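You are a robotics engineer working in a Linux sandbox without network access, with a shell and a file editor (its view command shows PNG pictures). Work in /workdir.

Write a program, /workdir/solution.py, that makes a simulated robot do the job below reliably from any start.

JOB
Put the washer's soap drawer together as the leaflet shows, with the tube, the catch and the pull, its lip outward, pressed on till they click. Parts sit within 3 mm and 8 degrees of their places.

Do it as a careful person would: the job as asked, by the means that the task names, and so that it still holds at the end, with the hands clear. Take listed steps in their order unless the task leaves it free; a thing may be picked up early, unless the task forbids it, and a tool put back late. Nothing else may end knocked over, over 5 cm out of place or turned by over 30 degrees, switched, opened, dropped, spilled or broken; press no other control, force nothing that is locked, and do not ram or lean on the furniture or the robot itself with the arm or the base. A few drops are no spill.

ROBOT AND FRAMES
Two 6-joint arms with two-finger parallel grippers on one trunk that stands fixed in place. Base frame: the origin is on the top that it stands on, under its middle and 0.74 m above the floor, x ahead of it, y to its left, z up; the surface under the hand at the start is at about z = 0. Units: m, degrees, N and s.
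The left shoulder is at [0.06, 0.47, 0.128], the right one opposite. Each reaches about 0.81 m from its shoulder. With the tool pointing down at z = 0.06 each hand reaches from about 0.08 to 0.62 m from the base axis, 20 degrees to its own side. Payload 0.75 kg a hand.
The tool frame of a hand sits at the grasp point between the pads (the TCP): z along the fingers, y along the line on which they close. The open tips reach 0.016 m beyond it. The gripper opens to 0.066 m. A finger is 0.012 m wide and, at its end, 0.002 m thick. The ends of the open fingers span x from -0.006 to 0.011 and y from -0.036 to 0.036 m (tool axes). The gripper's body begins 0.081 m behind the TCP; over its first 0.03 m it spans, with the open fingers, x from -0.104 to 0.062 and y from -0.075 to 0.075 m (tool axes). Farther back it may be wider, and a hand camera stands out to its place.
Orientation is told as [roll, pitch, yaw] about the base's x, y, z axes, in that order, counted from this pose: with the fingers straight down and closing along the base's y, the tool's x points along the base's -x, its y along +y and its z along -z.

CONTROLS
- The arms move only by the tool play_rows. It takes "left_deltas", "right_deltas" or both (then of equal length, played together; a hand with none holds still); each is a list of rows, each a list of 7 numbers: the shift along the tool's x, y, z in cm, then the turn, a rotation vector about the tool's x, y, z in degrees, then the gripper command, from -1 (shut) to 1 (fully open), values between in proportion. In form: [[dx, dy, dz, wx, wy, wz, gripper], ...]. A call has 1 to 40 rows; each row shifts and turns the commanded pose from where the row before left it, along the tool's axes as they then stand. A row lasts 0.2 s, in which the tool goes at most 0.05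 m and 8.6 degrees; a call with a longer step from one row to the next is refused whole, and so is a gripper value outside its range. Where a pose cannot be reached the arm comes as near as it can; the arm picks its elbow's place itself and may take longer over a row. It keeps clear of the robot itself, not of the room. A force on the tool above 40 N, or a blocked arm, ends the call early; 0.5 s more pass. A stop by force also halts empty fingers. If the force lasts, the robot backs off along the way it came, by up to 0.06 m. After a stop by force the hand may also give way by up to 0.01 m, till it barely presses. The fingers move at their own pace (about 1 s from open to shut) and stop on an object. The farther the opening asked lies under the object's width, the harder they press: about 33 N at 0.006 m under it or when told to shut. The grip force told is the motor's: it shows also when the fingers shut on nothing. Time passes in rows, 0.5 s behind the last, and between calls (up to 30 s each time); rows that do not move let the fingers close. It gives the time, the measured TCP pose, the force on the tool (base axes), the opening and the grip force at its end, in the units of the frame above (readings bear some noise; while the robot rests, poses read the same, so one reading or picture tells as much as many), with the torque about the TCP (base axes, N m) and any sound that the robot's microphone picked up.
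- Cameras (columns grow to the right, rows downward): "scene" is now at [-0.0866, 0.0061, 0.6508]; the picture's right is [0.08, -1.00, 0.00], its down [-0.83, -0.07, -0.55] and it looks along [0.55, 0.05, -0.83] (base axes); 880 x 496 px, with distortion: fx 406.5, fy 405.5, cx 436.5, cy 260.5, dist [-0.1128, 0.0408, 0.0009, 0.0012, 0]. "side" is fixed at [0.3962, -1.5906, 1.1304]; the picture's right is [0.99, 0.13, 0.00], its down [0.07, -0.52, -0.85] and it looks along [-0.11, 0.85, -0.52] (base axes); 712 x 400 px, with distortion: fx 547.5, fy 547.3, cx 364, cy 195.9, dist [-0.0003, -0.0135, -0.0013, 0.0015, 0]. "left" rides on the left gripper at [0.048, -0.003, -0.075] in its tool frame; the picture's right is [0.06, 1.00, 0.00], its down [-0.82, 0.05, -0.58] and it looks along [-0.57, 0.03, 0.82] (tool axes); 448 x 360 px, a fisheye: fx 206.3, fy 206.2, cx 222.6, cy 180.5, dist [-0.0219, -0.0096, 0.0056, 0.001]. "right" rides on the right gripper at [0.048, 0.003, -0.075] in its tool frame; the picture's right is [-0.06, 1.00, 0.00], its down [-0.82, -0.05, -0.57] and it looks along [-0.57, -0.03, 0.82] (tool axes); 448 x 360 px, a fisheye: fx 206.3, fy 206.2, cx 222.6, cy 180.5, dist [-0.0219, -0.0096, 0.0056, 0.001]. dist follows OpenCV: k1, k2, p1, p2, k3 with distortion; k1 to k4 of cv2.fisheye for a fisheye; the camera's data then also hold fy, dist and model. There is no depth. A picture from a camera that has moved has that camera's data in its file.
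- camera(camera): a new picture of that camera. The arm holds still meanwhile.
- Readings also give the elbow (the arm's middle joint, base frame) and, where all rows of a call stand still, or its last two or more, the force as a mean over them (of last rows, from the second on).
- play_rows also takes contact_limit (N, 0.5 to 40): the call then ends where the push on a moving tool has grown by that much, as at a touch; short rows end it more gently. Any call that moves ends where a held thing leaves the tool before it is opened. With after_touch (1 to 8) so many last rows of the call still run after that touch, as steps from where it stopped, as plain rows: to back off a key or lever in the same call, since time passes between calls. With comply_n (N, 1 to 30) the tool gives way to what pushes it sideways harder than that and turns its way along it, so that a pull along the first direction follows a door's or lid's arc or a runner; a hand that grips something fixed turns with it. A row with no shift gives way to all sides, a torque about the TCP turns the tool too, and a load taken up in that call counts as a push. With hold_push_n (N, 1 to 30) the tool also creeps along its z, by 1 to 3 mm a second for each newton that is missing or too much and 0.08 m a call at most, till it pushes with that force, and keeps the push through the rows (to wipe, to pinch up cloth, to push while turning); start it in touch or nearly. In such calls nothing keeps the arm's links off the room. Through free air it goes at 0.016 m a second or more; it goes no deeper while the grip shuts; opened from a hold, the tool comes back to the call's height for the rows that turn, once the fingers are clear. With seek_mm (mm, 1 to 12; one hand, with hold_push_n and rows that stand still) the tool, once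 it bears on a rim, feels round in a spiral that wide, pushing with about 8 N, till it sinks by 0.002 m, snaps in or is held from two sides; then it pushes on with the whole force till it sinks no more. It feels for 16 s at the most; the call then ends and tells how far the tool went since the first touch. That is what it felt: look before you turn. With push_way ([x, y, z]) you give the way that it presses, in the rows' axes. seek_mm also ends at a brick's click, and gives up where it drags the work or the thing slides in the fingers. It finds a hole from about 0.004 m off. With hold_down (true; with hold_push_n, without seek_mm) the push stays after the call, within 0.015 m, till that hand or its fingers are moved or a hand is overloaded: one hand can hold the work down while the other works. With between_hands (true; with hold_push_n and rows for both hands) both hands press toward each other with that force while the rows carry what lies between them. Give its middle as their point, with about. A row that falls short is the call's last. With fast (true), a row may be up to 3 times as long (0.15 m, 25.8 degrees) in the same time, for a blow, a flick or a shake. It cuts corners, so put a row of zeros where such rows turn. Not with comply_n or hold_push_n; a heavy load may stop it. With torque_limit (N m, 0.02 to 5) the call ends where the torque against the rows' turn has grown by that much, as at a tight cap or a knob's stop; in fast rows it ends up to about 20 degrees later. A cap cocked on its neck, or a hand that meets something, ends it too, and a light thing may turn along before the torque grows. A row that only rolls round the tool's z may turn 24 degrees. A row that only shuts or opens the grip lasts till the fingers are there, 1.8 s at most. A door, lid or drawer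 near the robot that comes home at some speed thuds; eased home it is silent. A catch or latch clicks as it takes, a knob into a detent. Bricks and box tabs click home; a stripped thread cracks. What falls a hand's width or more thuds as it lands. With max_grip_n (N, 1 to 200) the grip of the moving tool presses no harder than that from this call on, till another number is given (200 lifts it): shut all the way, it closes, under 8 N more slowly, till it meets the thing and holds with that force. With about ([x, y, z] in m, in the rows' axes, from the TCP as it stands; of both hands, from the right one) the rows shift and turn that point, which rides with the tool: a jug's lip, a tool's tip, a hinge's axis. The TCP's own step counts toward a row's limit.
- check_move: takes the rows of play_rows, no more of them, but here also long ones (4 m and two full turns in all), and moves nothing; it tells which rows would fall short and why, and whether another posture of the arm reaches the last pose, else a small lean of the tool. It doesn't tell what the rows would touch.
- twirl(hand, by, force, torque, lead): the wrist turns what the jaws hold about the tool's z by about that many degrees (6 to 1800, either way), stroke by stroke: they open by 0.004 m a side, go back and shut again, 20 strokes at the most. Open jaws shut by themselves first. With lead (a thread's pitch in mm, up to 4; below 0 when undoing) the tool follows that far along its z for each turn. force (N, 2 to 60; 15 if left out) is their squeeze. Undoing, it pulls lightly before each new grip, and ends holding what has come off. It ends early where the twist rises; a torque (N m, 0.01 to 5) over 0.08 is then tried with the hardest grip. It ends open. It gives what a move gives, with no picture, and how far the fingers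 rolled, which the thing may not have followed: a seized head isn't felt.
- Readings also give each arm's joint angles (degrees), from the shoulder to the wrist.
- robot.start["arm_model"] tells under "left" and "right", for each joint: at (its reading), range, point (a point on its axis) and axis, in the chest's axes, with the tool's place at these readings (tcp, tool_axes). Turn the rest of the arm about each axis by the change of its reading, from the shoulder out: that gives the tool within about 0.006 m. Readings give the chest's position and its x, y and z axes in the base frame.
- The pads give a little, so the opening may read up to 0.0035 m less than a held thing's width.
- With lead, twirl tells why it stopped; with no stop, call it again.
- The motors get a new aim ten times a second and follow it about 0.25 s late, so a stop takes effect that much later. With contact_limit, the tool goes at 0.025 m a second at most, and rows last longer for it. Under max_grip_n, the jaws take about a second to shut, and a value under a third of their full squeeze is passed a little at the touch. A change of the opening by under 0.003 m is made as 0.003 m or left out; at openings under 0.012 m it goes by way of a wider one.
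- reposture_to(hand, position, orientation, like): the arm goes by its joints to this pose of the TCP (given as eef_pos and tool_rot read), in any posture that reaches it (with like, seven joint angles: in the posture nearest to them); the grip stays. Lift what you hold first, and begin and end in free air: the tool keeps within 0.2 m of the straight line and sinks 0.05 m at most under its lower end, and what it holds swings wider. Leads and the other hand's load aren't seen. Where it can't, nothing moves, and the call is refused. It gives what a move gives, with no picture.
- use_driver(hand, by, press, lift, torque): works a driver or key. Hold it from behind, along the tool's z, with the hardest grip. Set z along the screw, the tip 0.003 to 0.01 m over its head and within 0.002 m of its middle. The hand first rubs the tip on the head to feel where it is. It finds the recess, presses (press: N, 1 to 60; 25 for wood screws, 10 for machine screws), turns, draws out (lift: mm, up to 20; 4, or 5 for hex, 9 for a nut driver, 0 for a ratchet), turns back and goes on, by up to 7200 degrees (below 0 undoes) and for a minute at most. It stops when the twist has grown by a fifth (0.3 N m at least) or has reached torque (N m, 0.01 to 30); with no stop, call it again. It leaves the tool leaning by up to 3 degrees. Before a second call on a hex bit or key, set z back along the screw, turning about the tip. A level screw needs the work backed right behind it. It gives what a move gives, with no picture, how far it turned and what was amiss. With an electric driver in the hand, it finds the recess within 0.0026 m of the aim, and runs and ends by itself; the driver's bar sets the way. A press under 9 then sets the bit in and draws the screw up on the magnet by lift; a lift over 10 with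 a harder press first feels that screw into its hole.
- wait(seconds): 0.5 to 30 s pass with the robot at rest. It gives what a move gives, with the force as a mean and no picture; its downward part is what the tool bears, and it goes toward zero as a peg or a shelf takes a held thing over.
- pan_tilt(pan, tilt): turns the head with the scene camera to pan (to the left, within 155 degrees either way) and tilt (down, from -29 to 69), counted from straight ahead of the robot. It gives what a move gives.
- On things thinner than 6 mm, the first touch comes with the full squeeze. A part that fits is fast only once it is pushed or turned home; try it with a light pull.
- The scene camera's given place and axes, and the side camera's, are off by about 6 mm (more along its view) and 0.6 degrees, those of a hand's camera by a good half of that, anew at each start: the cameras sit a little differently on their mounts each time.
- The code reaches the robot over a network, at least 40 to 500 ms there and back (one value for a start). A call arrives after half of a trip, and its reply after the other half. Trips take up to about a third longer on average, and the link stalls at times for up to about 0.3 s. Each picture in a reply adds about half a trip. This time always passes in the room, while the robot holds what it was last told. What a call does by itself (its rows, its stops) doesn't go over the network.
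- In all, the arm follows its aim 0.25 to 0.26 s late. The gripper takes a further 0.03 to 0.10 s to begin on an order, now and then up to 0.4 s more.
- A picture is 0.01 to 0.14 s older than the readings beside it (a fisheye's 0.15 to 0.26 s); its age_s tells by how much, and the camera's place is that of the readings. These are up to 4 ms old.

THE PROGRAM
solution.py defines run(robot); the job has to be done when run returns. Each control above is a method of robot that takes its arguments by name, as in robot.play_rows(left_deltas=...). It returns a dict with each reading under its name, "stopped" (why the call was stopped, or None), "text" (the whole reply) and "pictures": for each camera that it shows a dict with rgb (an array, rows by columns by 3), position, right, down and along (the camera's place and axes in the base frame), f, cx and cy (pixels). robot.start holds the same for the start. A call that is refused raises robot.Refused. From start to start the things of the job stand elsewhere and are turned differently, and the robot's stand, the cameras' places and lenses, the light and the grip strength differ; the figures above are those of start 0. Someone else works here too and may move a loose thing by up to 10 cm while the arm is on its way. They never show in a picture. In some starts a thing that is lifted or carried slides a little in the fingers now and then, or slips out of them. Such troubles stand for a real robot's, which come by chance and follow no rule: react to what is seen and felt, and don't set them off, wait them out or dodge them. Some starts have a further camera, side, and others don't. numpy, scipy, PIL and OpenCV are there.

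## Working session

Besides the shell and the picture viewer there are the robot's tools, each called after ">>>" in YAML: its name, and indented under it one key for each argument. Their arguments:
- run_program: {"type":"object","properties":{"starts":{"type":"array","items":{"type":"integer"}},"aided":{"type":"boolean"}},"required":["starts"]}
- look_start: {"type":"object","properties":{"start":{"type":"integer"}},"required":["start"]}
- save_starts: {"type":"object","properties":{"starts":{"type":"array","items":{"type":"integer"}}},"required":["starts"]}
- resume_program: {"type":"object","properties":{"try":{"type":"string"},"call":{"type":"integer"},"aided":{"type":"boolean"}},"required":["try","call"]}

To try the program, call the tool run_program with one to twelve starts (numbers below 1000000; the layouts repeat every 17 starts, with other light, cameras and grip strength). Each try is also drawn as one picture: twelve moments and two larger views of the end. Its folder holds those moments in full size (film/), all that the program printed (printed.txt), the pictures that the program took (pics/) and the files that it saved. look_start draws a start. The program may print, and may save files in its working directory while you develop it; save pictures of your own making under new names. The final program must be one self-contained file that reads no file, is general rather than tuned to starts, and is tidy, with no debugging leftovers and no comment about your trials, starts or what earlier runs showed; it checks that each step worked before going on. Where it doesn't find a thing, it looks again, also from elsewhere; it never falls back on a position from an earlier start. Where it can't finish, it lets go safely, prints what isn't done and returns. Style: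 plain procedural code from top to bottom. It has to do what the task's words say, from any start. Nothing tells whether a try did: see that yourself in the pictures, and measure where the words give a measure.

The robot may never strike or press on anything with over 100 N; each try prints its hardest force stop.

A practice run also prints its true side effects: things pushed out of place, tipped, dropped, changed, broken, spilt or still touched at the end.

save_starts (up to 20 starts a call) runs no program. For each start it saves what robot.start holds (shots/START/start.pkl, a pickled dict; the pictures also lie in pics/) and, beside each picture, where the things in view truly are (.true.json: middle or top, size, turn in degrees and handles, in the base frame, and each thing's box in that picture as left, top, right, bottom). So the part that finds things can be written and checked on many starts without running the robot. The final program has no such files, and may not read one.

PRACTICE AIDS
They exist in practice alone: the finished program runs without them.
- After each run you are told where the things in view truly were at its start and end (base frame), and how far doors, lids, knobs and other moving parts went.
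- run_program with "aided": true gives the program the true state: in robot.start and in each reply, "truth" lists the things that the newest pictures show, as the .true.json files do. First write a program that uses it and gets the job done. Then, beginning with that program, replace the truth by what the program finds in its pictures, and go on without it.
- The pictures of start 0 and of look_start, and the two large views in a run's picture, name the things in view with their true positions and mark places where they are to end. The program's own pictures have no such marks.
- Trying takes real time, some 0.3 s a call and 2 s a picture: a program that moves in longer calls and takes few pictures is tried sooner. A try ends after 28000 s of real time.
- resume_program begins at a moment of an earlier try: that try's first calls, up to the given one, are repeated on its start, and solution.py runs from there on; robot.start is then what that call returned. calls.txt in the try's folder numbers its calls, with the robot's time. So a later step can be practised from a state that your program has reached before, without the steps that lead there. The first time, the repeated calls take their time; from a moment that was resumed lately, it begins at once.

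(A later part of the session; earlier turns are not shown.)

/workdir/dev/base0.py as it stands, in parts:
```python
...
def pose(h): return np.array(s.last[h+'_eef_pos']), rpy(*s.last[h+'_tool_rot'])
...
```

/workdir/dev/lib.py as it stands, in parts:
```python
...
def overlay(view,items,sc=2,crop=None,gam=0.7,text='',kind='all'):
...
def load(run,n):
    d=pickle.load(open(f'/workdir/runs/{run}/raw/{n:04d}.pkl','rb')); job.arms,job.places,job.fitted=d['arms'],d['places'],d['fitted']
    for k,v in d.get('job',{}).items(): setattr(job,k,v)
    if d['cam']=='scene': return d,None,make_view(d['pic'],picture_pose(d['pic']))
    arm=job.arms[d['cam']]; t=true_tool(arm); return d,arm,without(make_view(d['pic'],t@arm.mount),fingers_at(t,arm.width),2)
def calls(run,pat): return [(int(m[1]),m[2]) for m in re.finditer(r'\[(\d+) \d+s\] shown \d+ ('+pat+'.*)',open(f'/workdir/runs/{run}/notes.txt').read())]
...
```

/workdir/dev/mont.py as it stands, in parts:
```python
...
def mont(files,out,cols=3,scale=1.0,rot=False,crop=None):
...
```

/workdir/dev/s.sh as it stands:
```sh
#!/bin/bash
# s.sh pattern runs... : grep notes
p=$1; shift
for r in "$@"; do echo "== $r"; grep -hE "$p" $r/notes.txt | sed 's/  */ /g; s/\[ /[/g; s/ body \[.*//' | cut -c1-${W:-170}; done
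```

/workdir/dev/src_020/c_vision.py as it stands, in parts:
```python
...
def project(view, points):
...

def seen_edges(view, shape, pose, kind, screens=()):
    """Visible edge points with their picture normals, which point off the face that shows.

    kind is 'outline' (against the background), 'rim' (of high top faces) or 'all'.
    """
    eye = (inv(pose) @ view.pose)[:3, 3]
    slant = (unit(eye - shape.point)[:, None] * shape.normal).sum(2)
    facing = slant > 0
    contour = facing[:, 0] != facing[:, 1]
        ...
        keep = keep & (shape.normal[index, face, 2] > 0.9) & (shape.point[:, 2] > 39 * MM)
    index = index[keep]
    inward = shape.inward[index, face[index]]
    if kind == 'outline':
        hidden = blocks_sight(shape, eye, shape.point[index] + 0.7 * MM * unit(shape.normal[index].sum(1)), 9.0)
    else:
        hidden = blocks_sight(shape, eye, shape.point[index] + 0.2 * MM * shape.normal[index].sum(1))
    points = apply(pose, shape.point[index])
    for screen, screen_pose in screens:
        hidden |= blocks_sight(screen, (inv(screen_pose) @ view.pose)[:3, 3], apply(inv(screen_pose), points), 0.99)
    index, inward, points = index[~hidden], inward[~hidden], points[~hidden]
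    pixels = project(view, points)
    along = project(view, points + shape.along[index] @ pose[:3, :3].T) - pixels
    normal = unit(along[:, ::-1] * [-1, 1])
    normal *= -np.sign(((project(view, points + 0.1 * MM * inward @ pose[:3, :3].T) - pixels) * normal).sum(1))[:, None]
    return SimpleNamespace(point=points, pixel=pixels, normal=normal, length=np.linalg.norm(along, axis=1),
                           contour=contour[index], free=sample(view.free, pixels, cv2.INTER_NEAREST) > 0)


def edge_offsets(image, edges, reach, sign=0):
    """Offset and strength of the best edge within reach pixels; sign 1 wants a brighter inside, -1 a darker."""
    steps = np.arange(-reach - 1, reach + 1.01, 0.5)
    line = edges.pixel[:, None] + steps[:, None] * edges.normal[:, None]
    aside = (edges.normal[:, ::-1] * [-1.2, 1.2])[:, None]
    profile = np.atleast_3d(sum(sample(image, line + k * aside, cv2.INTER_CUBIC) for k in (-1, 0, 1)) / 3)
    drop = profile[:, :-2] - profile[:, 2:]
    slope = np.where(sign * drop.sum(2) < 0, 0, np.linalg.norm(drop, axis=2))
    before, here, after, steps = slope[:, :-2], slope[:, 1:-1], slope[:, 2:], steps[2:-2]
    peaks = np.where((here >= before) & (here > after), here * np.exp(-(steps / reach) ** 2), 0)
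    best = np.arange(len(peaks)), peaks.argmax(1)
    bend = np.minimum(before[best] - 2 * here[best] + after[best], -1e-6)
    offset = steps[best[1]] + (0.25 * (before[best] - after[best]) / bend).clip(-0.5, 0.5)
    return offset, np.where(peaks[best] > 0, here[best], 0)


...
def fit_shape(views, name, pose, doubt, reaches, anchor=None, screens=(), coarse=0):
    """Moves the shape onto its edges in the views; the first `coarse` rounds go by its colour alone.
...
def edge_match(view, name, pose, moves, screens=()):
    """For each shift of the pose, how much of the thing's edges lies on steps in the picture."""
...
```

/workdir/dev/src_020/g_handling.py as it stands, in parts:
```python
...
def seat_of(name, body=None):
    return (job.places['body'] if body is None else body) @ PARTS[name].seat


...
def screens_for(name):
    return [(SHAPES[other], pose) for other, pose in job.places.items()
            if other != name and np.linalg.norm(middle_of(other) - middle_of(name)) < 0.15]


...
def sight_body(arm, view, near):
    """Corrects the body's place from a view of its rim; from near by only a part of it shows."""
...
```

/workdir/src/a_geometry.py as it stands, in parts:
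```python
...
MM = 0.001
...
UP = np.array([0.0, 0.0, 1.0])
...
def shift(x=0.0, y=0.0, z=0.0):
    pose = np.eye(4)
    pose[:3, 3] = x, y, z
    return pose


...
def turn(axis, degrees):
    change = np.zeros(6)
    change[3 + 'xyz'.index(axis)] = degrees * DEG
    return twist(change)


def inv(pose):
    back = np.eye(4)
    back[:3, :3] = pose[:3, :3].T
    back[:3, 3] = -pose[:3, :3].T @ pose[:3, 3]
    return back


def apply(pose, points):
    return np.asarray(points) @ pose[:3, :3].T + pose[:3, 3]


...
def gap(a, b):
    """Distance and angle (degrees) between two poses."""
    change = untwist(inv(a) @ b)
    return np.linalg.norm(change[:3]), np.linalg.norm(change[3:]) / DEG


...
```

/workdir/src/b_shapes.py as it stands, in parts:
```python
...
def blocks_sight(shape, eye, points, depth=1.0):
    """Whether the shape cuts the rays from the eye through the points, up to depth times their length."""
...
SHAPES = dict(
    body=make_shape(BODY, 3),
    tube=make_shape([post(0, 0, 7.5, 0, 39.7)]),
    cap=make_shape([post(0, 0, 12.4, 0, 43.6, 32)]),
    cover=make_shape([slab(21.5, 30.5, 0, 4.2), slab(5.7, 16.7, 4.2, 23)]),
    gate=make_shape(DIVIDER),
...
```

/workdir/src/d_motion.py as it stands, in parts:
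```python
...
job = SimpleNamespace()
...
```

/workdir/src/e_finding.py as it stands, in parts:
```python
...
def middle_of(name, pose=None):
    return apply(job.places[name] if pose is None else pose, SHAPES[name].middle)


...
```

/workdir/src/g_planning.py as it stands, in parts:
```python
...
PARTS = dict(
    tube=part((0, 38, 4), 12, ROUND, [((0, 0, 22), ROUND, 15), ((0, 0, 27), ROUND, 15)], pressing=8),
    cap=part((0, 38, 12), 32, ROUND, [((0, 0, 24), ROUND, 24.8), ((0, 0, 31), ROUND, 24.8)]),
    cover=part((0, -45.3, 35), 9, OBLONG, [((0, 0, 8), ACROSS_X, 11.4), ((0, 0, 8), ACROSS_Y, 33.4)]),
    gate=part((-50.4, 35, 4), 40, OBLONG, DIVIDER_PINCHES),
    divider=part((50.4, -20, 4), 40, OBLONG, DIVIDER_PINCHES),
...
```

View /workdir/start0/pics/000_scene.png

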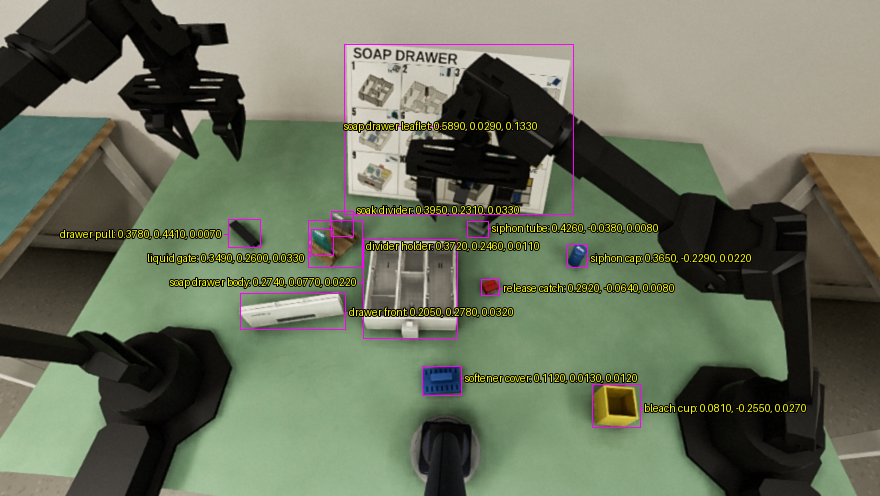

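```bash
cd /workdir && ls runs/021_start0 runs/021_start0/film; cat dev/plan.py; cat dev/mont.py; dev/s.sh "CHECKPOINT|SETBACK|REPLY|HOLD CH|PRESS ON|seated|VERDICT|opening|peck|PLAN|MOVE|SLIDE" runs/021_start0 | cut -c1-200
```

```text
runs/021_start0:
calls.txt
ck
film
film.png
notes.txt
pics
printed.txt
raw
shown
solution.py

runs/021_start0/film:
00_0s.png
01_41s.png
02_79s.png
03_120s.png
04_187s.png
05_261s.png
06_409s.png
07_564s.png
08_734s.png
09_860s.png
10_1009s.png
11_1085s.png
exec(open('/workdir/dev/lib.py').read())
def note(*a): pass
def setup(k):
    st=pickle.load(open(f'/workdir/shots/{k}/start.pkl','rb')); wake_up(SimpleNamespace(start=st))
    T={}
    for f in glob.glob(f'/workdir/shots/{k}/pics/*.true.json'):
        for t in json.load(open(f))['things']: T[t['name']]=t
    for n in TN:
        if TN[n] in T: job.places[n]=true_pose(n,T[TN[n]])
    job.places['leaflet']=job.places['leaflet']
    if 'holder' not in job.places:
        g,d=job.places['gate'],job.places['divider']; job.places['holder']=shift(*((g+d)[:2,3]/2))@turn('z',heading(g))
    for a in job.arms.values(): a.calibrated=True
log=[]
def identify(name):
    job.known.add(name); l=best_face_look(name); log.append(f'id{-l.cost:.1f}')
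def slide_body(p):
    d,a=gap(job.places['body'],p.end); log.append(f'SLIDE{p.arm.name[0]}({d*100:.0f},{a:.0f})'); move_body(p.end)
def move_part(name,p):
    if p is None: raise Setback('no way')
    log.append(f"{'up' if p.end[2,2]>0.7>job.places[name][2,2] else 'MOVE'}{p.arm.name[0]}{p.cost:.1f}"); job.places[name]=p.end
_pf=plan_fitting
def pick(arm,name,grip): arm.n=name; arm.g=grip
def put_in(arm,angle):
    name=arm.n; end=seat_of(name)@turn('z',angle)@arm.g.pose
    log.append(f"{name}:{arm.name[0]}g{arm.g.cost:.1f}s{strain(arm,job.places[name]@arm.g.pose):.1f}/{strain(arm,end):.1f}|"); job.places[name]=seat_of(name)@turn('z',angle); job.fitted.append(name); job.done.add(name)
if __name__=='__main__':
  for k in (map(int,sys.argv[1:]) if sys.argv[1:] else range(17)):
    setup(k); log.clear(); t=time.time(); b0=job.places['body']
    try:
        for _ in range(40):
            todo=[n for n in PARTS if n not in job.done]
            if not todo: break
            next_step(todo[0])
    except Setback as e: log.append(f'FAIL {todo[0]} {e}')
    print(k,f'{time.time()-t:.0f}s',' '.join(log),np.array(gap(b0,job.places['body']))*[100,1],flush=True)
import sys,cv2,numpy as np
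def mont(files,out,cols=3,scale=1.0,rot=False,crop=None):
    ims=[]
    for f in files:
        im=cv2.imread(f) if isinstance(f,str) else f
        if crop: im=im[crop[1]:crop[3],crop[0]:crop[2]]
        if rot: im=im[::-1,::-1]
        im=cv2.resize(im,None,fx=scale,fy=scale,interpolation=cv2.INTER_CUBIC if scale>1 else cv2.INTER_AREA)
        if isinstance(f,str): cv2.putText(im,f.split('/')[-1][:-4],(3,14),0,0.5,(0,255,255),1)
        ims.append(im)
    H=max(i.shape[0] for i in ims);W=max(i.shape[1] for i in ims)
    ims=[cv2.copyMakeBorder(i,0,H-i.shape[0],0,W-i.shape[1],0) for i in ims]
    while len(ims)%cols: ims.append(np.zeros_like(ims[0]))
    cv2.imwrite(out,np.vstack([np.hstack(ims[j:j+cols]) for j in range(0,len(ims),cols)]))
if __name__=='__main__':
    import argparse
    a=argparse.ArgumentParser();a.add_argument('files',nargs='+');a.add_argument('-o',default='/workdir/pics/m.png');a.add_argument('-c',type=int,default=3);a.add_argument('-s',type=float,default=1);a.add_argument('-r',action='store_true');a.add_argument('--crop',type=int,nargs=4)
    a=a.parse_args();mont(a.files,a.o,a.c,a.s,a.r,a.crop)
== runs/021_start0
[0 0s] CHECKPOINT 0 tube
[54 120s] CHECKPOINT 54 tube
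[58 139s] opening tube True 0.55 18.11 TRUE reversed 1.00
[58 139s] VERDICT tube -1.00
[58 139s] CHECKPOINT 58 tube
[58 139s] SLIDE left [0.27 0.08 -0. ] 93.66 [0.26 0.05 -0. ] 108.66 0.00
[74 170s] CHECKPOINT 74 tube
[74 170s] MOVE tube right 1.58 [0.31 -0.16 0.01] [49.72 53.7 54.27 -1.08 62.05 -15.16] [48.66 29.48 97.13 9.46 48.42 -63.6 ]
[89 200s] opening tube True 0.51 55.34 TRUE reversed 0.30
[100 215s] CHECKPOINT 100 tube
[100 215s] MOVE tube right 0.06 [0.31 -0.16 0.01] [53.38 33.64 89.34 -3.45 58.87 -50.56] [53.33 33.51 89.55 -3.45 58.78 -50.61]
[113 237s] HOLD CHANGED
[113 237s] opening tube True 0.64 53.56 TRUE reversed 0.00
[124 251s] CHECKPOINT 124 tube
[124 251s] MOVE tube right 0.06 [0.31 -0.16 0.01] [53.35 33.66 89.3 -3.45 58.88 -50.59] [53.33 33.51 89.55 -3.45 58.78 -50.61]
[137 272s] opening tube True 0.53 49.75 TRUE reversed 0.00
[148 286s] CHECKPOINT 148 tube
[148 286s] MOVE tube left 1.85 [0.09 0.1 0. ] [-64.18 57.4 55.86 -18.13 31.53 25.62] [-110. 26.23 118.25 73.43 54.87 40.68]
[163 314s] opening tube False 0.45 29.26 TRUE reversed -0.00
[176 338s] CHECKPOINT 176 tube
[176 338s] PLAN tube left 0.02 0.00 330 [-68.44 40.42 73.22 2.67 68.49 -2.28]
[190 368s] opening tube False 0.49 39.08 TRUE reversed 1.00
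[211 396s] peck 10.54 [-1.66 0.5 13.54 0.08 0.53 0.28] [-1.6 -0.2 12.5] TRUE [-2.55 38.57] z[0.015, 0.056] tilt 1 yaw 31.0
[228 418s] peck 0.36 [-1.14 -0.42 3.36 0.07 0.34 0.22] [-1. 1.4 8.2] TRUE [-0.67 37.88] z[0.005, 0.046] tilt 2 yaw 31.0
[232 422s] REPLY play_rows ['heard: snap']
[235 426s] CHECKPOINT 235 tube
[235 426s] CHECKPOINT 235 cap
[235 426s] PLAN cap right 0.54 0.00 300 [71.82 54.74 45.8 -3.54 81.29 -11.03]
[264 472s] peck -1.24 [0.18 0.16 21.76 -0.16 0.05 -0.35] [0. 1.5 -0.1] TRUE [0.61 38.48] z[0.034, 0.078] tilt 0 yaw -16.0
[275 484s] CHECKPOINT 275 cap
[278 494s] shown 60 seated cap 0.94
[278 494s] seated cap [0.42 0.28 0.66] 1.02 0.94 0.71 TRUE [-0.33 38.82] z[0.012, 0.056] tilt 0 yaw -16.0
[278 494s] CHECKPOINT 278 cover
[278 494s] PLAN cover left 2.07 1.73 180 [-59.58 50.98 52.18 5.03 90.69 6.28]
[307 538s] peck 2.02 [0.2 -0.1 2.02 0.15 -0.07 0.19] [0.5 1.3 12.7] TRUE [-0.7 -44.05] z[0.035, 0.06] tilt 1 yaw -180.0
[313 545s] CHECKPOINT 313 cover
[315 548s] shown 69 seated cover 0.78
[315 548s] seated cover [0.54 0.43 0.65] 1.48 0.78 0.69 TRUE [0.24 -44.39] z[0.035, 0.059] tilt 0 yaw -180.0
[315 548s] CHECKPOINT 315 gate
[315 548s] PLAN gate left 0.19 0.00 0 [-68.3 49.56 52.81 2.65 79.76 -2.3 ]
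[343 589s] peck -0.03 [0.28 0.19 30.97 -0.15 -0.01 -0.15] [-0.5 -0.4 0.3] TRUE [-49.46 35.42] z[0.035, 0.091] tilt 1 yaw -179.0
[356 603s] CHECKPOINT 356 gate
[359 612s] shown 78 seated gate 0.97
[359 612s] seated gate [-0.35 0.29 3.12] 1.03 0.97 0.96 TRUE [-49.46 35.42] z[0.004, 0.06] tilt 0 yaw -180.0
[361 618s] shown 80 seated gate 0.83
[361 618s] seated gate [0.55 0.17 0.69] 1.87 0.83 0.85 TRUE [-49.46 35.42] z[0.004, 0.06] tilt 0 yaw -180.0
[361 618s] CHECKPOINT 361 divider
[361 618s] PLAN divider left 0.19 0.00 0 [-60.25 31.42 83.74 2.69 66.93 4.55]
[390 663s] peck 0.32 [-0.23 -0.28 31.32 -0.01 0.04 -0.02] [-0.8 -1.8 0.7] TRUE [50.91 -19.2 ] z[0.036, 0.093] tilt 1 yaw -180.0
[402 676s] CHECKPOINT 402 divider
[404 679s] shown 89 seated divider 0.90
[404 679s] seated divider [-0.4 -0.35 -1.3 ] 0.92 0.90 0.82 TRUE [49.97 -18.86] z[0.004, 0.06] tilt 0 yaw -180.0
[404 679s] CHECKPOINT 404 cup
[404 679s] SLIDE left [0.26 0.05 0. ] 109.35 [0.22 0.04 0. ] 124.35 0.00
[419 702s] CHECKPOINT 419 cup
[419 702s] PLAN cup right 0.43 0.00 270 [79.89 51.98 48.86 -3.62 81.01 41.28]
[465 771s] peck -1.00 [0.51 -0.43 30. -0.32 -0.24 -0.24] [0.7 0.3 0.1] TRUE [49.9 51.21] z[0.032, 0.087] tilt 1 yaw 0.0
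[477 784s] CHECKPOINT 477 cup
[480 793s] shown 100 seated cup 0.99
[480 793s] seated cup [-0.26 0.03 0.74] 0.46 0.99 0.99 TRUE [49.68 52.61] z[0.004, 0.058] tilt 0 yaw 0.0
[480 793s] CHECKPOINT 480 catch
[485 806s] opening catch True 1.33 60.88 TRUE reversed -1.00
[485 806s] VERDICT catch 1.00
[485 806s] CHECKPOINT 485 catch
[485 806s] MOVE catch right 1.25 [0.28 -0.1 0.01] [57.98 49.92 61.72 2.44 80.6 24.17] [57.47 42.02 76.06 2.52 74.24 23. ]
[499 829s] opening catch False 1.01 136.73 TRUE reversed 1.00
[511 845s] CHECKPOINT 511 catch
[511 845s] MOVE catch right 0.89 [0.27 -0.12 0. ] [75.22 26.35 117.64 -90.68 32.95 119.85] [42.14 50.7 72.21 30.26 90.74 37.68]
[523 870s] opening catch False 1.46 56.17 TRUE reversed 1.00
[534 889s] CHECKPOINT 534 catch
[534 889s] PLAN catch right 0.23 0.00 180 [78.59 39.43 71.98 -3.62 70.44 39.91]
[548 911s] opening catch False 1.29 112.52 TRUE reversed 1.00
[563 931s] peck 0.12 [-0.29 -0.67 1.12 -0.45 0.22 -0.35] [-0.1 0.7 1.2] TRUE [0.33 88.46] z[0.036, 0.056] tilt 0 yaw -181.0
[572 940s] REPLY play_rows ['heard: snap']
[575 944s] CHECKPOINT 575 catch
[575 944s] CHECKPOINT 575 front
[580 958s] opening front True 0.95 127.70 TRUE reversed -1.00
[580 958s] VERDICT front 1.00
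[580 958s] CHECKPOINT 580 front
[580 958s] PLAN front left 1.43 0.73 0 [-57.83 44.74 62.34 1.77 87.05 -8.86]
[614 1009s] peck -0.77 [0.76 -0.17 30.23 -0.01 0.19 0.01] [0. -0.5 0.7] TRUE [0.78 -86.15] z[0.031, 0.096] tilt 1 yaw 0.0
[622 1018s] CHECKPOINT 622 front
[624 1022s] shown 129 seated front 0.82
[624 1022s] seated front [-0.04 0.67 0.33] 1.49 0.82 0.87 TRUE [0.19 -86.96] z[0.0, 0.063] tilt 0 yaw 0.0
[624 1022s] CHECKPOINT 624 pull
[628 1031s] VERDICT pull 1.00
[628 1031s] CHECKPOINT 628 pull
[628 1031s] PLAN pull left 0.15 0.00 0 [-58.06 35.07 75.04 2.65 72.05 -7.99]
[658 1075s] REPLY play_rows ['heard: snap']
[659 1076s] peck 1.12 [-0.02 0.14 0.12 -0.08 0.32 0.19] [-0.5 0.4 12.3] TRUE [0.63 -89.75] z[0.056, 0.07] tilt 1 yaw 0.0
[662 1080s] CHECKPOINT 662 pull
```

```bash
cd /workdir && cp -r src dev/src_021 && cat > dev/t.py <<'EOF'
exec(open('/workdir/dev/lib.py').read())
def note(*a): pass
_se=seen_edges
import inspect
src=open('/workdir/src/c_vision.py').read()
a=src.index('def seen_edges'); b=src.index('def edge_offsets')
new=src[a:b].replace("""    for screen, screen_pose in screens:
        hidden |= blocks_sight(screen, (inv(screen_pose) @ view.pose)[:3, 3], apply(inv(screen_pose), points), 0.99)
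""","""    beside = points + MARG * shape.normal[index].sum(1) @ pose[:3, :3].T
    for screen, screen_pose in screens:
        for probe in (points, beside):
            hidden |= blocks_sight(screen, (inv(screen_pose) @ view.pose)[:3, 3], apply(inv(screen_pose), probe), 0.995)
""")
exec(new); _new=seen_edges
for run in ['020_start1','020_start13','020_start5','021_start0','021_start3','021_start8','021_start12']:
    for n,txt in calls(run,'seated'):
        name=txt.split()[1]
        d,arm,view=load(run,n)
        seen_edges=_se
        try: sight_body(arm,view)
        except Setback: print('body fail'); continue
        spec=PARTS[name]
        angle=min(spec.turns,key=lambda angle: gap(seat_of(name)@turn('z',angle),job.places[name])[1])
        out=[]
        for MARG in (None,1.5*MM,2.5*MM):
            seen_edges=_se if MARG is None else _new
            views,seat,screens=[view],seat_of(name)@turn('z',angle),screens_for(name)
            lifts=np.outer(np.arange(3*MM,spec.entry+6*MM,MM),UP)
            high=shift(*lifts[sum(edge_match(view,name,seat,lifts,screens) for view in views).argmax()])@seat
            fits=[fit_shape(views,name,pose,(0.8,0.8,2.5,1.5,1.5,1.5),(4,3,2,2),screens=screens) for pose in (seat,high)]
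            out.append(' '.join(f"z{(middle_of(name,p)-middle_of(name,seat))[2]/MM:5.1f} {f:.2f}" for p,f in fits))
        print(run[2:],n,f'{name:8}',' | '.join(out),flush=True)
EOF
python dev/t.py
```

```text
0_start1 165 tube     z  1.3 0.93 z  2.4 0.93 | z  1.3 0.93 z  2.4 0.93 | z  1.3 0.93 z  2.4 0.93
0_start1 212 front    z -1.6 0.96 z -1.1 0.96 | z -1.6 0.96 z -1.1 0.96 | z -1.6 0.96 z -1.1 0.96Traceback (most recent call last):
  File "/workdir/dev/t.py", line 23, in <module>
    angle=min(spec.turns,key=lambda angle: gap(seat_of(name)@turn('z',angle),job.places[name])[1])
  File "/workdir/dev/t.py", line 23, in <lambda>
    angle=min(spec.turns,key=lambda angle: gap(seat_of(name)@turn('z',angle),job.places[name])[1])
                                               ~~~~~~~^^^^^^
  File "/workdir/src/g_planning.py", line 66, in seat_of
    if name == 'pull' and 'front' in job.done:
                                     ^^^^^^^^
AttributeError: 'types.SimpleNamespace' object has no attribute 'done'
```

```bash
cd /workdir && sed -i "s/\['020_start1','020_start13','020_start5',/[/" dev/t.py && python dev/t.py
```

```text
1_start0 278 cap      z  0.7 0.94 z  2.3 0.71 | z  0.7 0.93 z  2.7 0.74 | z  0.7 0.95 z  3.1 0.75
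1_start0 315 cover    z  0.7 0.78 z  6.9 0.69 | z  0.3 0.83 z  7.6 0.80 | z  1.8 0.64 z  7.6 0.80
1_start0 359 gate     z  3.1 0.97 z  3.6 0.96 | z  3.1 0.94 z  3.6 0.96 | z  3.2 0.97 z  3.6 0.97
1_start0 361 gate     z  0.4 0.81 z  0.7 0.82 | z  0.7 0.84 z  1.0 0.83 | z  0.7 0.81 z 12.3 0.52
1_start0 404 divider  z -1.3 0.90 z  4.3 0.82 | z -1.3 0.84 z  4.2 0.81 | z -1.3 0.82 z  4.8 0.84
1_start0 480 cup      z  0.7 0.99 z  0.8 0.99 | z  0.7 0.99 z  0.8 0.99 | z  0.7 0.99 z  0.8 0.99
1_start0 624 front    z  0.3 0.82 z  5.2 0.87 | z  0.3 0.82 z  5.2 0.87 | z  0.3 0.82 z  5.2 0.87
1_start3 180 cap      z  0.2 0.88 z  3.3 0.74 | z  0.2 0.87 z  3.3 0.74 | z  0.2 0.88 z  3.3 0.73
1_start3 226 cover    z  2.0 0.82 z  7.7 0.79 | z  0.7 0.94 z  5.9 0.89 | z  0.7 0.96 z  5.9 0.89
1_start3 228 cover    z  1.8 0.75 z  4.0 0.77 | z  0.9 0.82 z  4.1 0.71 | z  0.7 0.88 z  4.1 0.70
1_start8 175 cap      z -0.5 0.82 z  4.6 0.71 | z -0.5 0.81 z  4.6 0.69 | z -0.5 0.81 z  4.6 0.68
1_start8 223 cover    z  1.2 0.75 z  7.1 0.89 | z  0.1 0.70 z  7.8 0.80 | z  1.9 0.72 z  7.6 0.79
1_start8 225 cover    z  0.3 0.91 z  5.8 0.73 | z  0.4 0.91 z  5.7 0.68 | z  0.3 0.91 z  5.6 0.69
1_start8 270 gate     z -0.5 0.82 z  0.2 0.82 | z -0.5 0.96 z  0.1 0.86 | z -0.5 0.96 z -0.2 0.96
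1_start8 320 divider  z  1.2 0.71 z 24.3 0.49 | z  1.8 0.75 z 23.3 0.52 | z  1.0 0.72 z 24.0 0.49
1_start8 383 cup      z -0.1 0.98 z -0.0 0.98 | z  0.0 0.98 z  0.1 0.98 | z  0.0 0.99 z  0.1 0.99
1_start8 520 front    z -1.6 0.95 z -1.2 0.95 | z -1.6 0.95 z -1.2 0.95 | z -1.6 0.95 z -1.2 0.95
1_start12 221 cap      z  0.4 0.89 z  0.7 0.88 | z  0.4 0.89 z  0.7 0.88 | z  0.4 0.92 z  0.7 0.89
1_start12 283 cover    z  6.7 0.84 z  7.2 0.76 | z  6.7 0.83 z  7.3 0.91 | z  6.4 0.88 z  7.2 0.76
1_start12 285 cover    z  6.6 0.85 z  6.7 0.85 | z  6.6 0.86 z  6.7 0.85 | z -0.6 0.86 z  6.7 0.85
1_start12 309 cover    z  5.9 0.87 z  6.8 0.75 | z  3.8 0.76 z  6.8 0.84 | z  3.8 0.76 z  6.8 0.84
1_start12 311 cover    z  1.5 0.68 z  6.4 0.82 | z  1.6 0.80 z  6.4 0.81 | z  1.8 0.79 z  6.4 0.81
1_start12 331 cover    z  4.8 0.84 z  6.5 0.75 | z  2.8 0.74 z  6.5 0.81 | z  1.8 0.85 z  6.5 0.80
1_start12 333 cover    z  1.6 0.68 z  6.5 0.76 | z  1.5 0.80 z  6.6 0.76 | z  1.1 0.62 z  6.6 0.76
1_start12 397 gate     z -0.2 0.79 z  3.5 0.42 | z -0.6 0.79 z  3.4 0.39 | z -0.5 0.93 z 14.2 0.53
1_start12 467 divider  z -0.1 0.79 z 13.6 0.60 | z -0.7 0.91 z 13.4 0.59 | z -0.7 0.91 z 13.4 0.59
1_start12 517 cup      z  0.6 0.93 z  0.7 0.91 | z  0.6 0.95 z  0.8 0.95 | z  0.7 0.98 z  0.7 1.00
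1_start12 638 front    z -1.7 0.94 z -1.5 0.94 | z -1.7 0.94 z -1.5 0.94 | z -1.7 0.94 z -1.5 0.94
```

```bash
cd /workdir && cat > dev/t2.py <<'EOF'
exec(open('/workdir/dev/lib.py').read())
def note(*a): pass
ims=[]
for run,n in [('021_start12',283),('021_start12',285),('021_start8',223),('021_start0',315)]:
    d,arm,view=load(run,n); sight_body(arm,view)
    seat=seat_of('cover'); c=project(view,middle_of('cover',seat))
    crop=(max(0,c[0]-55),max(0,c[1]-50),c[0]+55,c[1]+50)
    ims+=[overlay(view,[],4,crop),overlay(view,[('cover',seat)],4,crop),overlay(view,[('cover',shift(z=0.0067)@seat)],4,crop)]
mont(ims,'/workdir/pics/m.png',3,0.8)
EOF
python dev/t2.py
```

```text
(no output)
```

View /workdir/pics/m.png

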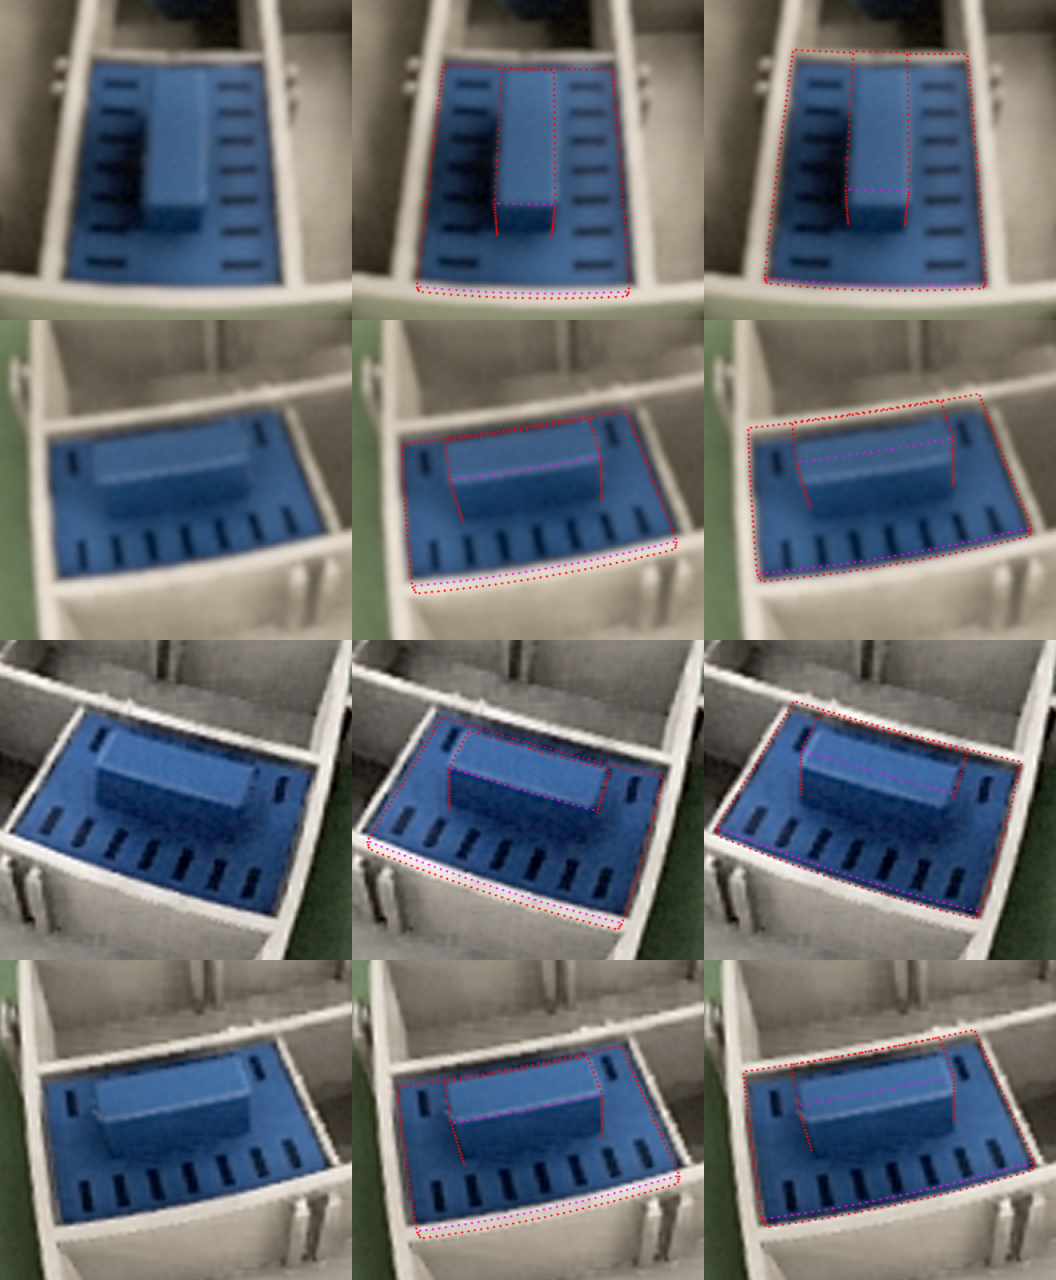

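```bash
cd /workdir && cat > dev/t.py <<'EOF'
exec(open('/workdir/dev/lib.py').read())
def note(*a): pass
def off_rim(view, name, seat, r):
    free=view.free.copy()
    for p in seen_edges(view,SHAPES['body'],job.places['body'],'rim',[(SHAPES[name],seat)]).pixel: cv2.circle(free,tuple(p.round().astype(int).tolist()),r,0,-1)
    return SimpleNamespace(**{**vars(view),'free':free})
for run in ['021_start0','021_start3','021_start8','021_start12']:
    for n,txt in calls(run,'seated'):
        name=txt.split()[1]
        d,arm,view0=load(run,n)
        try: sight_body(arm,view0)
        except Setback: print('body fail'); continue
        spec=PARTS[name]
        angle=min(spec.turns,key=lambda angle: gap(seat_of(name)@turn('z',angle),job.places[name])[1])
        out=[]
        for r in (0,3,4):
            seat,screens=seat_of(name)@turn('z',angle),screens_for(name)
            view=off_rim(view0,name,seat,r) if r else view0; views=[view]
            lifts=np.outer(np.arange(3*MM,spec.entry+6*MM,MM),UP)
            high=shift(*lifts[sum(edge_match(view,name,seat,lifts,screens) for view in views).argmax()])@seat
            fits=[fit_shape(views,name,pose,(0.8,0.8,2.5,1.5,1.5,1.5),(4,3,2,2),screens=screens) for pose in (seat,high)]
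            out.append(' '.join(f"z{(middle_of(name,p)-middle_of(name,seat))[2]/MM:5.1f} {f:.2f}" for p,f in fits))
        print(run[2:],n,f'{name:8}',' | '.join(out),flush=True)
EOF
python dev/t.py
```

```text
1_start0 278 cap      z  0.7 0.94 z  2.3 0.71 | z  0.5 0.96 z  0.9 0.96 | z  0.6 0.97 z  0.9 0.97
1_start0 315 cover    z  0.7 0.78 z  6.9 0.69 | z  0.2 0.91 z  1.6 0.61 | z  0.0 0.95 z 14.7 0.59
1_start0 359 gate     z  3.1 0.97 z  3.6 0.96 | z  0.8 0.96 z  2.2 0.96 | z  0.8 0.96 z  2.3 0.99
1_start0 361 gate     z  0.4 0.81 z  0.7 0.82 | z  0.3 0.81 z  0.6 0.82 | z  0.3 0.81 z  0.6 0.82
1_start0 404 divider  z -1.3 0.90 z  4.3 0.82 | z -1.3 0.91 z  3.1 0.83 | z -1.4 0.92 z  3.0 0.86
1_start0 480 cup      z  0.7 0.99 z  0.8 0.99 | z  0.7 1.00 z  0.8 1.00 | z  0.7 1.00 z  0.8 1.00
1_start0 624 front    z  0.3 0.82 z  5.2 0.87 | z -0.6 0.95 z 15.0 0.80 | z -0.1 0.94 z  0.4 0.96
1_start3 180 cap      z  0.2 0.88 z  3.3 0.74 | z  0.2 0.88 z  0.7 0.87 | z  0.1 0.89 z  0.7 0.86
1_start3 226 cover    z  2.0 0.82 z  7.7 0.79 | z  0.9 0.96 z  1.2 0.99 | z  0.7 0.97 z  1.0 0.97
1_start3 228 cover    z  1.8 0.75 z  4.0 0.77 | z  1.8 0.79 z  2.7 0.80 | z  1.4 0.88 z  2.2 0.88
1_start8 175 cap      z -0.5 0.82 z  4.6 0.71 | z -0.9 0.85 z -0.1 0.83 | z -1.1 0.88 z -0.1 0.83
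1_start8 223 cover    z  1.2 0.75 z  7.1 0.89 | z  1.0 0.75 z  4.8 0.75 | z  0.9 0.80 z  1.7 0.84
1_start8 225 cover    z  0.3 0.91 z  5.8 0.73 | z  0.8 0.90 z  1.1 0.89 | z  0.5 0.91 z  0.8 0.90
1_start8 270 gate     z -0.5 0.82 z  0.2 0.82 | z -0.5 0.80 z  1.1 0.88 | z -0.3 0.80 z  1.1 0.89
1_start8 320 divider  z  1.2 0.71 z 24.3 0.49 | z  0.1 0.70 z 22.8 0.50 | z  0.1 0.69 z 22.7 0.50
1_start8 383 cup      z -0.1 0.98 z -0.0 0.98 | z -0.1 1.00 z  0.0 1.00 | z -0.1 1.00 z  0.0 1.00
1_start8 520 front    z -1.6 0.95 z -1.2 0.95 | z -1.6 0.94 z -1.2 0.95 | z -1.4 0.94 z -1.0 0.95
1_start12 221 cap      z  0.4 0.89 z  0.7 0.88 | z  0.1 0.88 z  0.5 0.87 | z  0.2 0.93 z  0.5 0.91
1_start12 283 cover    z  6.7 0.84 z  7.2 0.76 | z  0.5 0.80 z  5.2 0.80 | z  0.8 0.91 z  2.2 0.95
1_start12 285 cover    z  6.6 0.85 z  6.7 0.85 | z  0.6 0.38 z  2.1 0.63 | z -0.9 0.77 z 17.1 0.28
1_start12 309 cover    z  5.9 0.87 z  6.8 0.75 | z  1.5 0.81 z  2.9 0.79 | z  1.9 0.89 z  3.1 0.81
1_start12 311 cover    z  1.5 0.68 z  6.4 0.82 | z -0.4 0.66 z  2.9 0.60 | z -0.4 0.72 z 14.6 0.41
1_start12 331 cover    z  4.8 0.84 z  6.5 0.75 | z  0.5 0.85 z  1.8 0.81 | z  1.2 0.89 z  2.4 0.86
1_start12 333 cover    z  1.6 0.68 z  6.5 0.76 | z -0.3 0.70 z  4.3 0.65 | z -0.2 0.78 z 14.8 0.42
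1_start12 397 gate     z -0.2 0.79 z  3.5 0.42 | z -0.3 0.79 z  0.0 0.78 | z -0.3 0.78 z  0.0 0.78
1_start12 467 divider  z -0.1 0.79 z 13.6 0.60 | z -0.5 0.77 z 13.4 0.54 | z -0.6 0.78 z 13.4 0.58
1_start12 517 cup      z  0.6 0.93 z  0.7 0.91 | z  0.7 0.92 z  0.8 0.92 | z  0.7 0.92 z  0.8 0.92
1_start12 638 front    z -1.7 0.94 z -1.5 0.94 | z -1.7 0.94 z -1.5 0.94 | z -1.6 0.94 z -1.5 0.94
```

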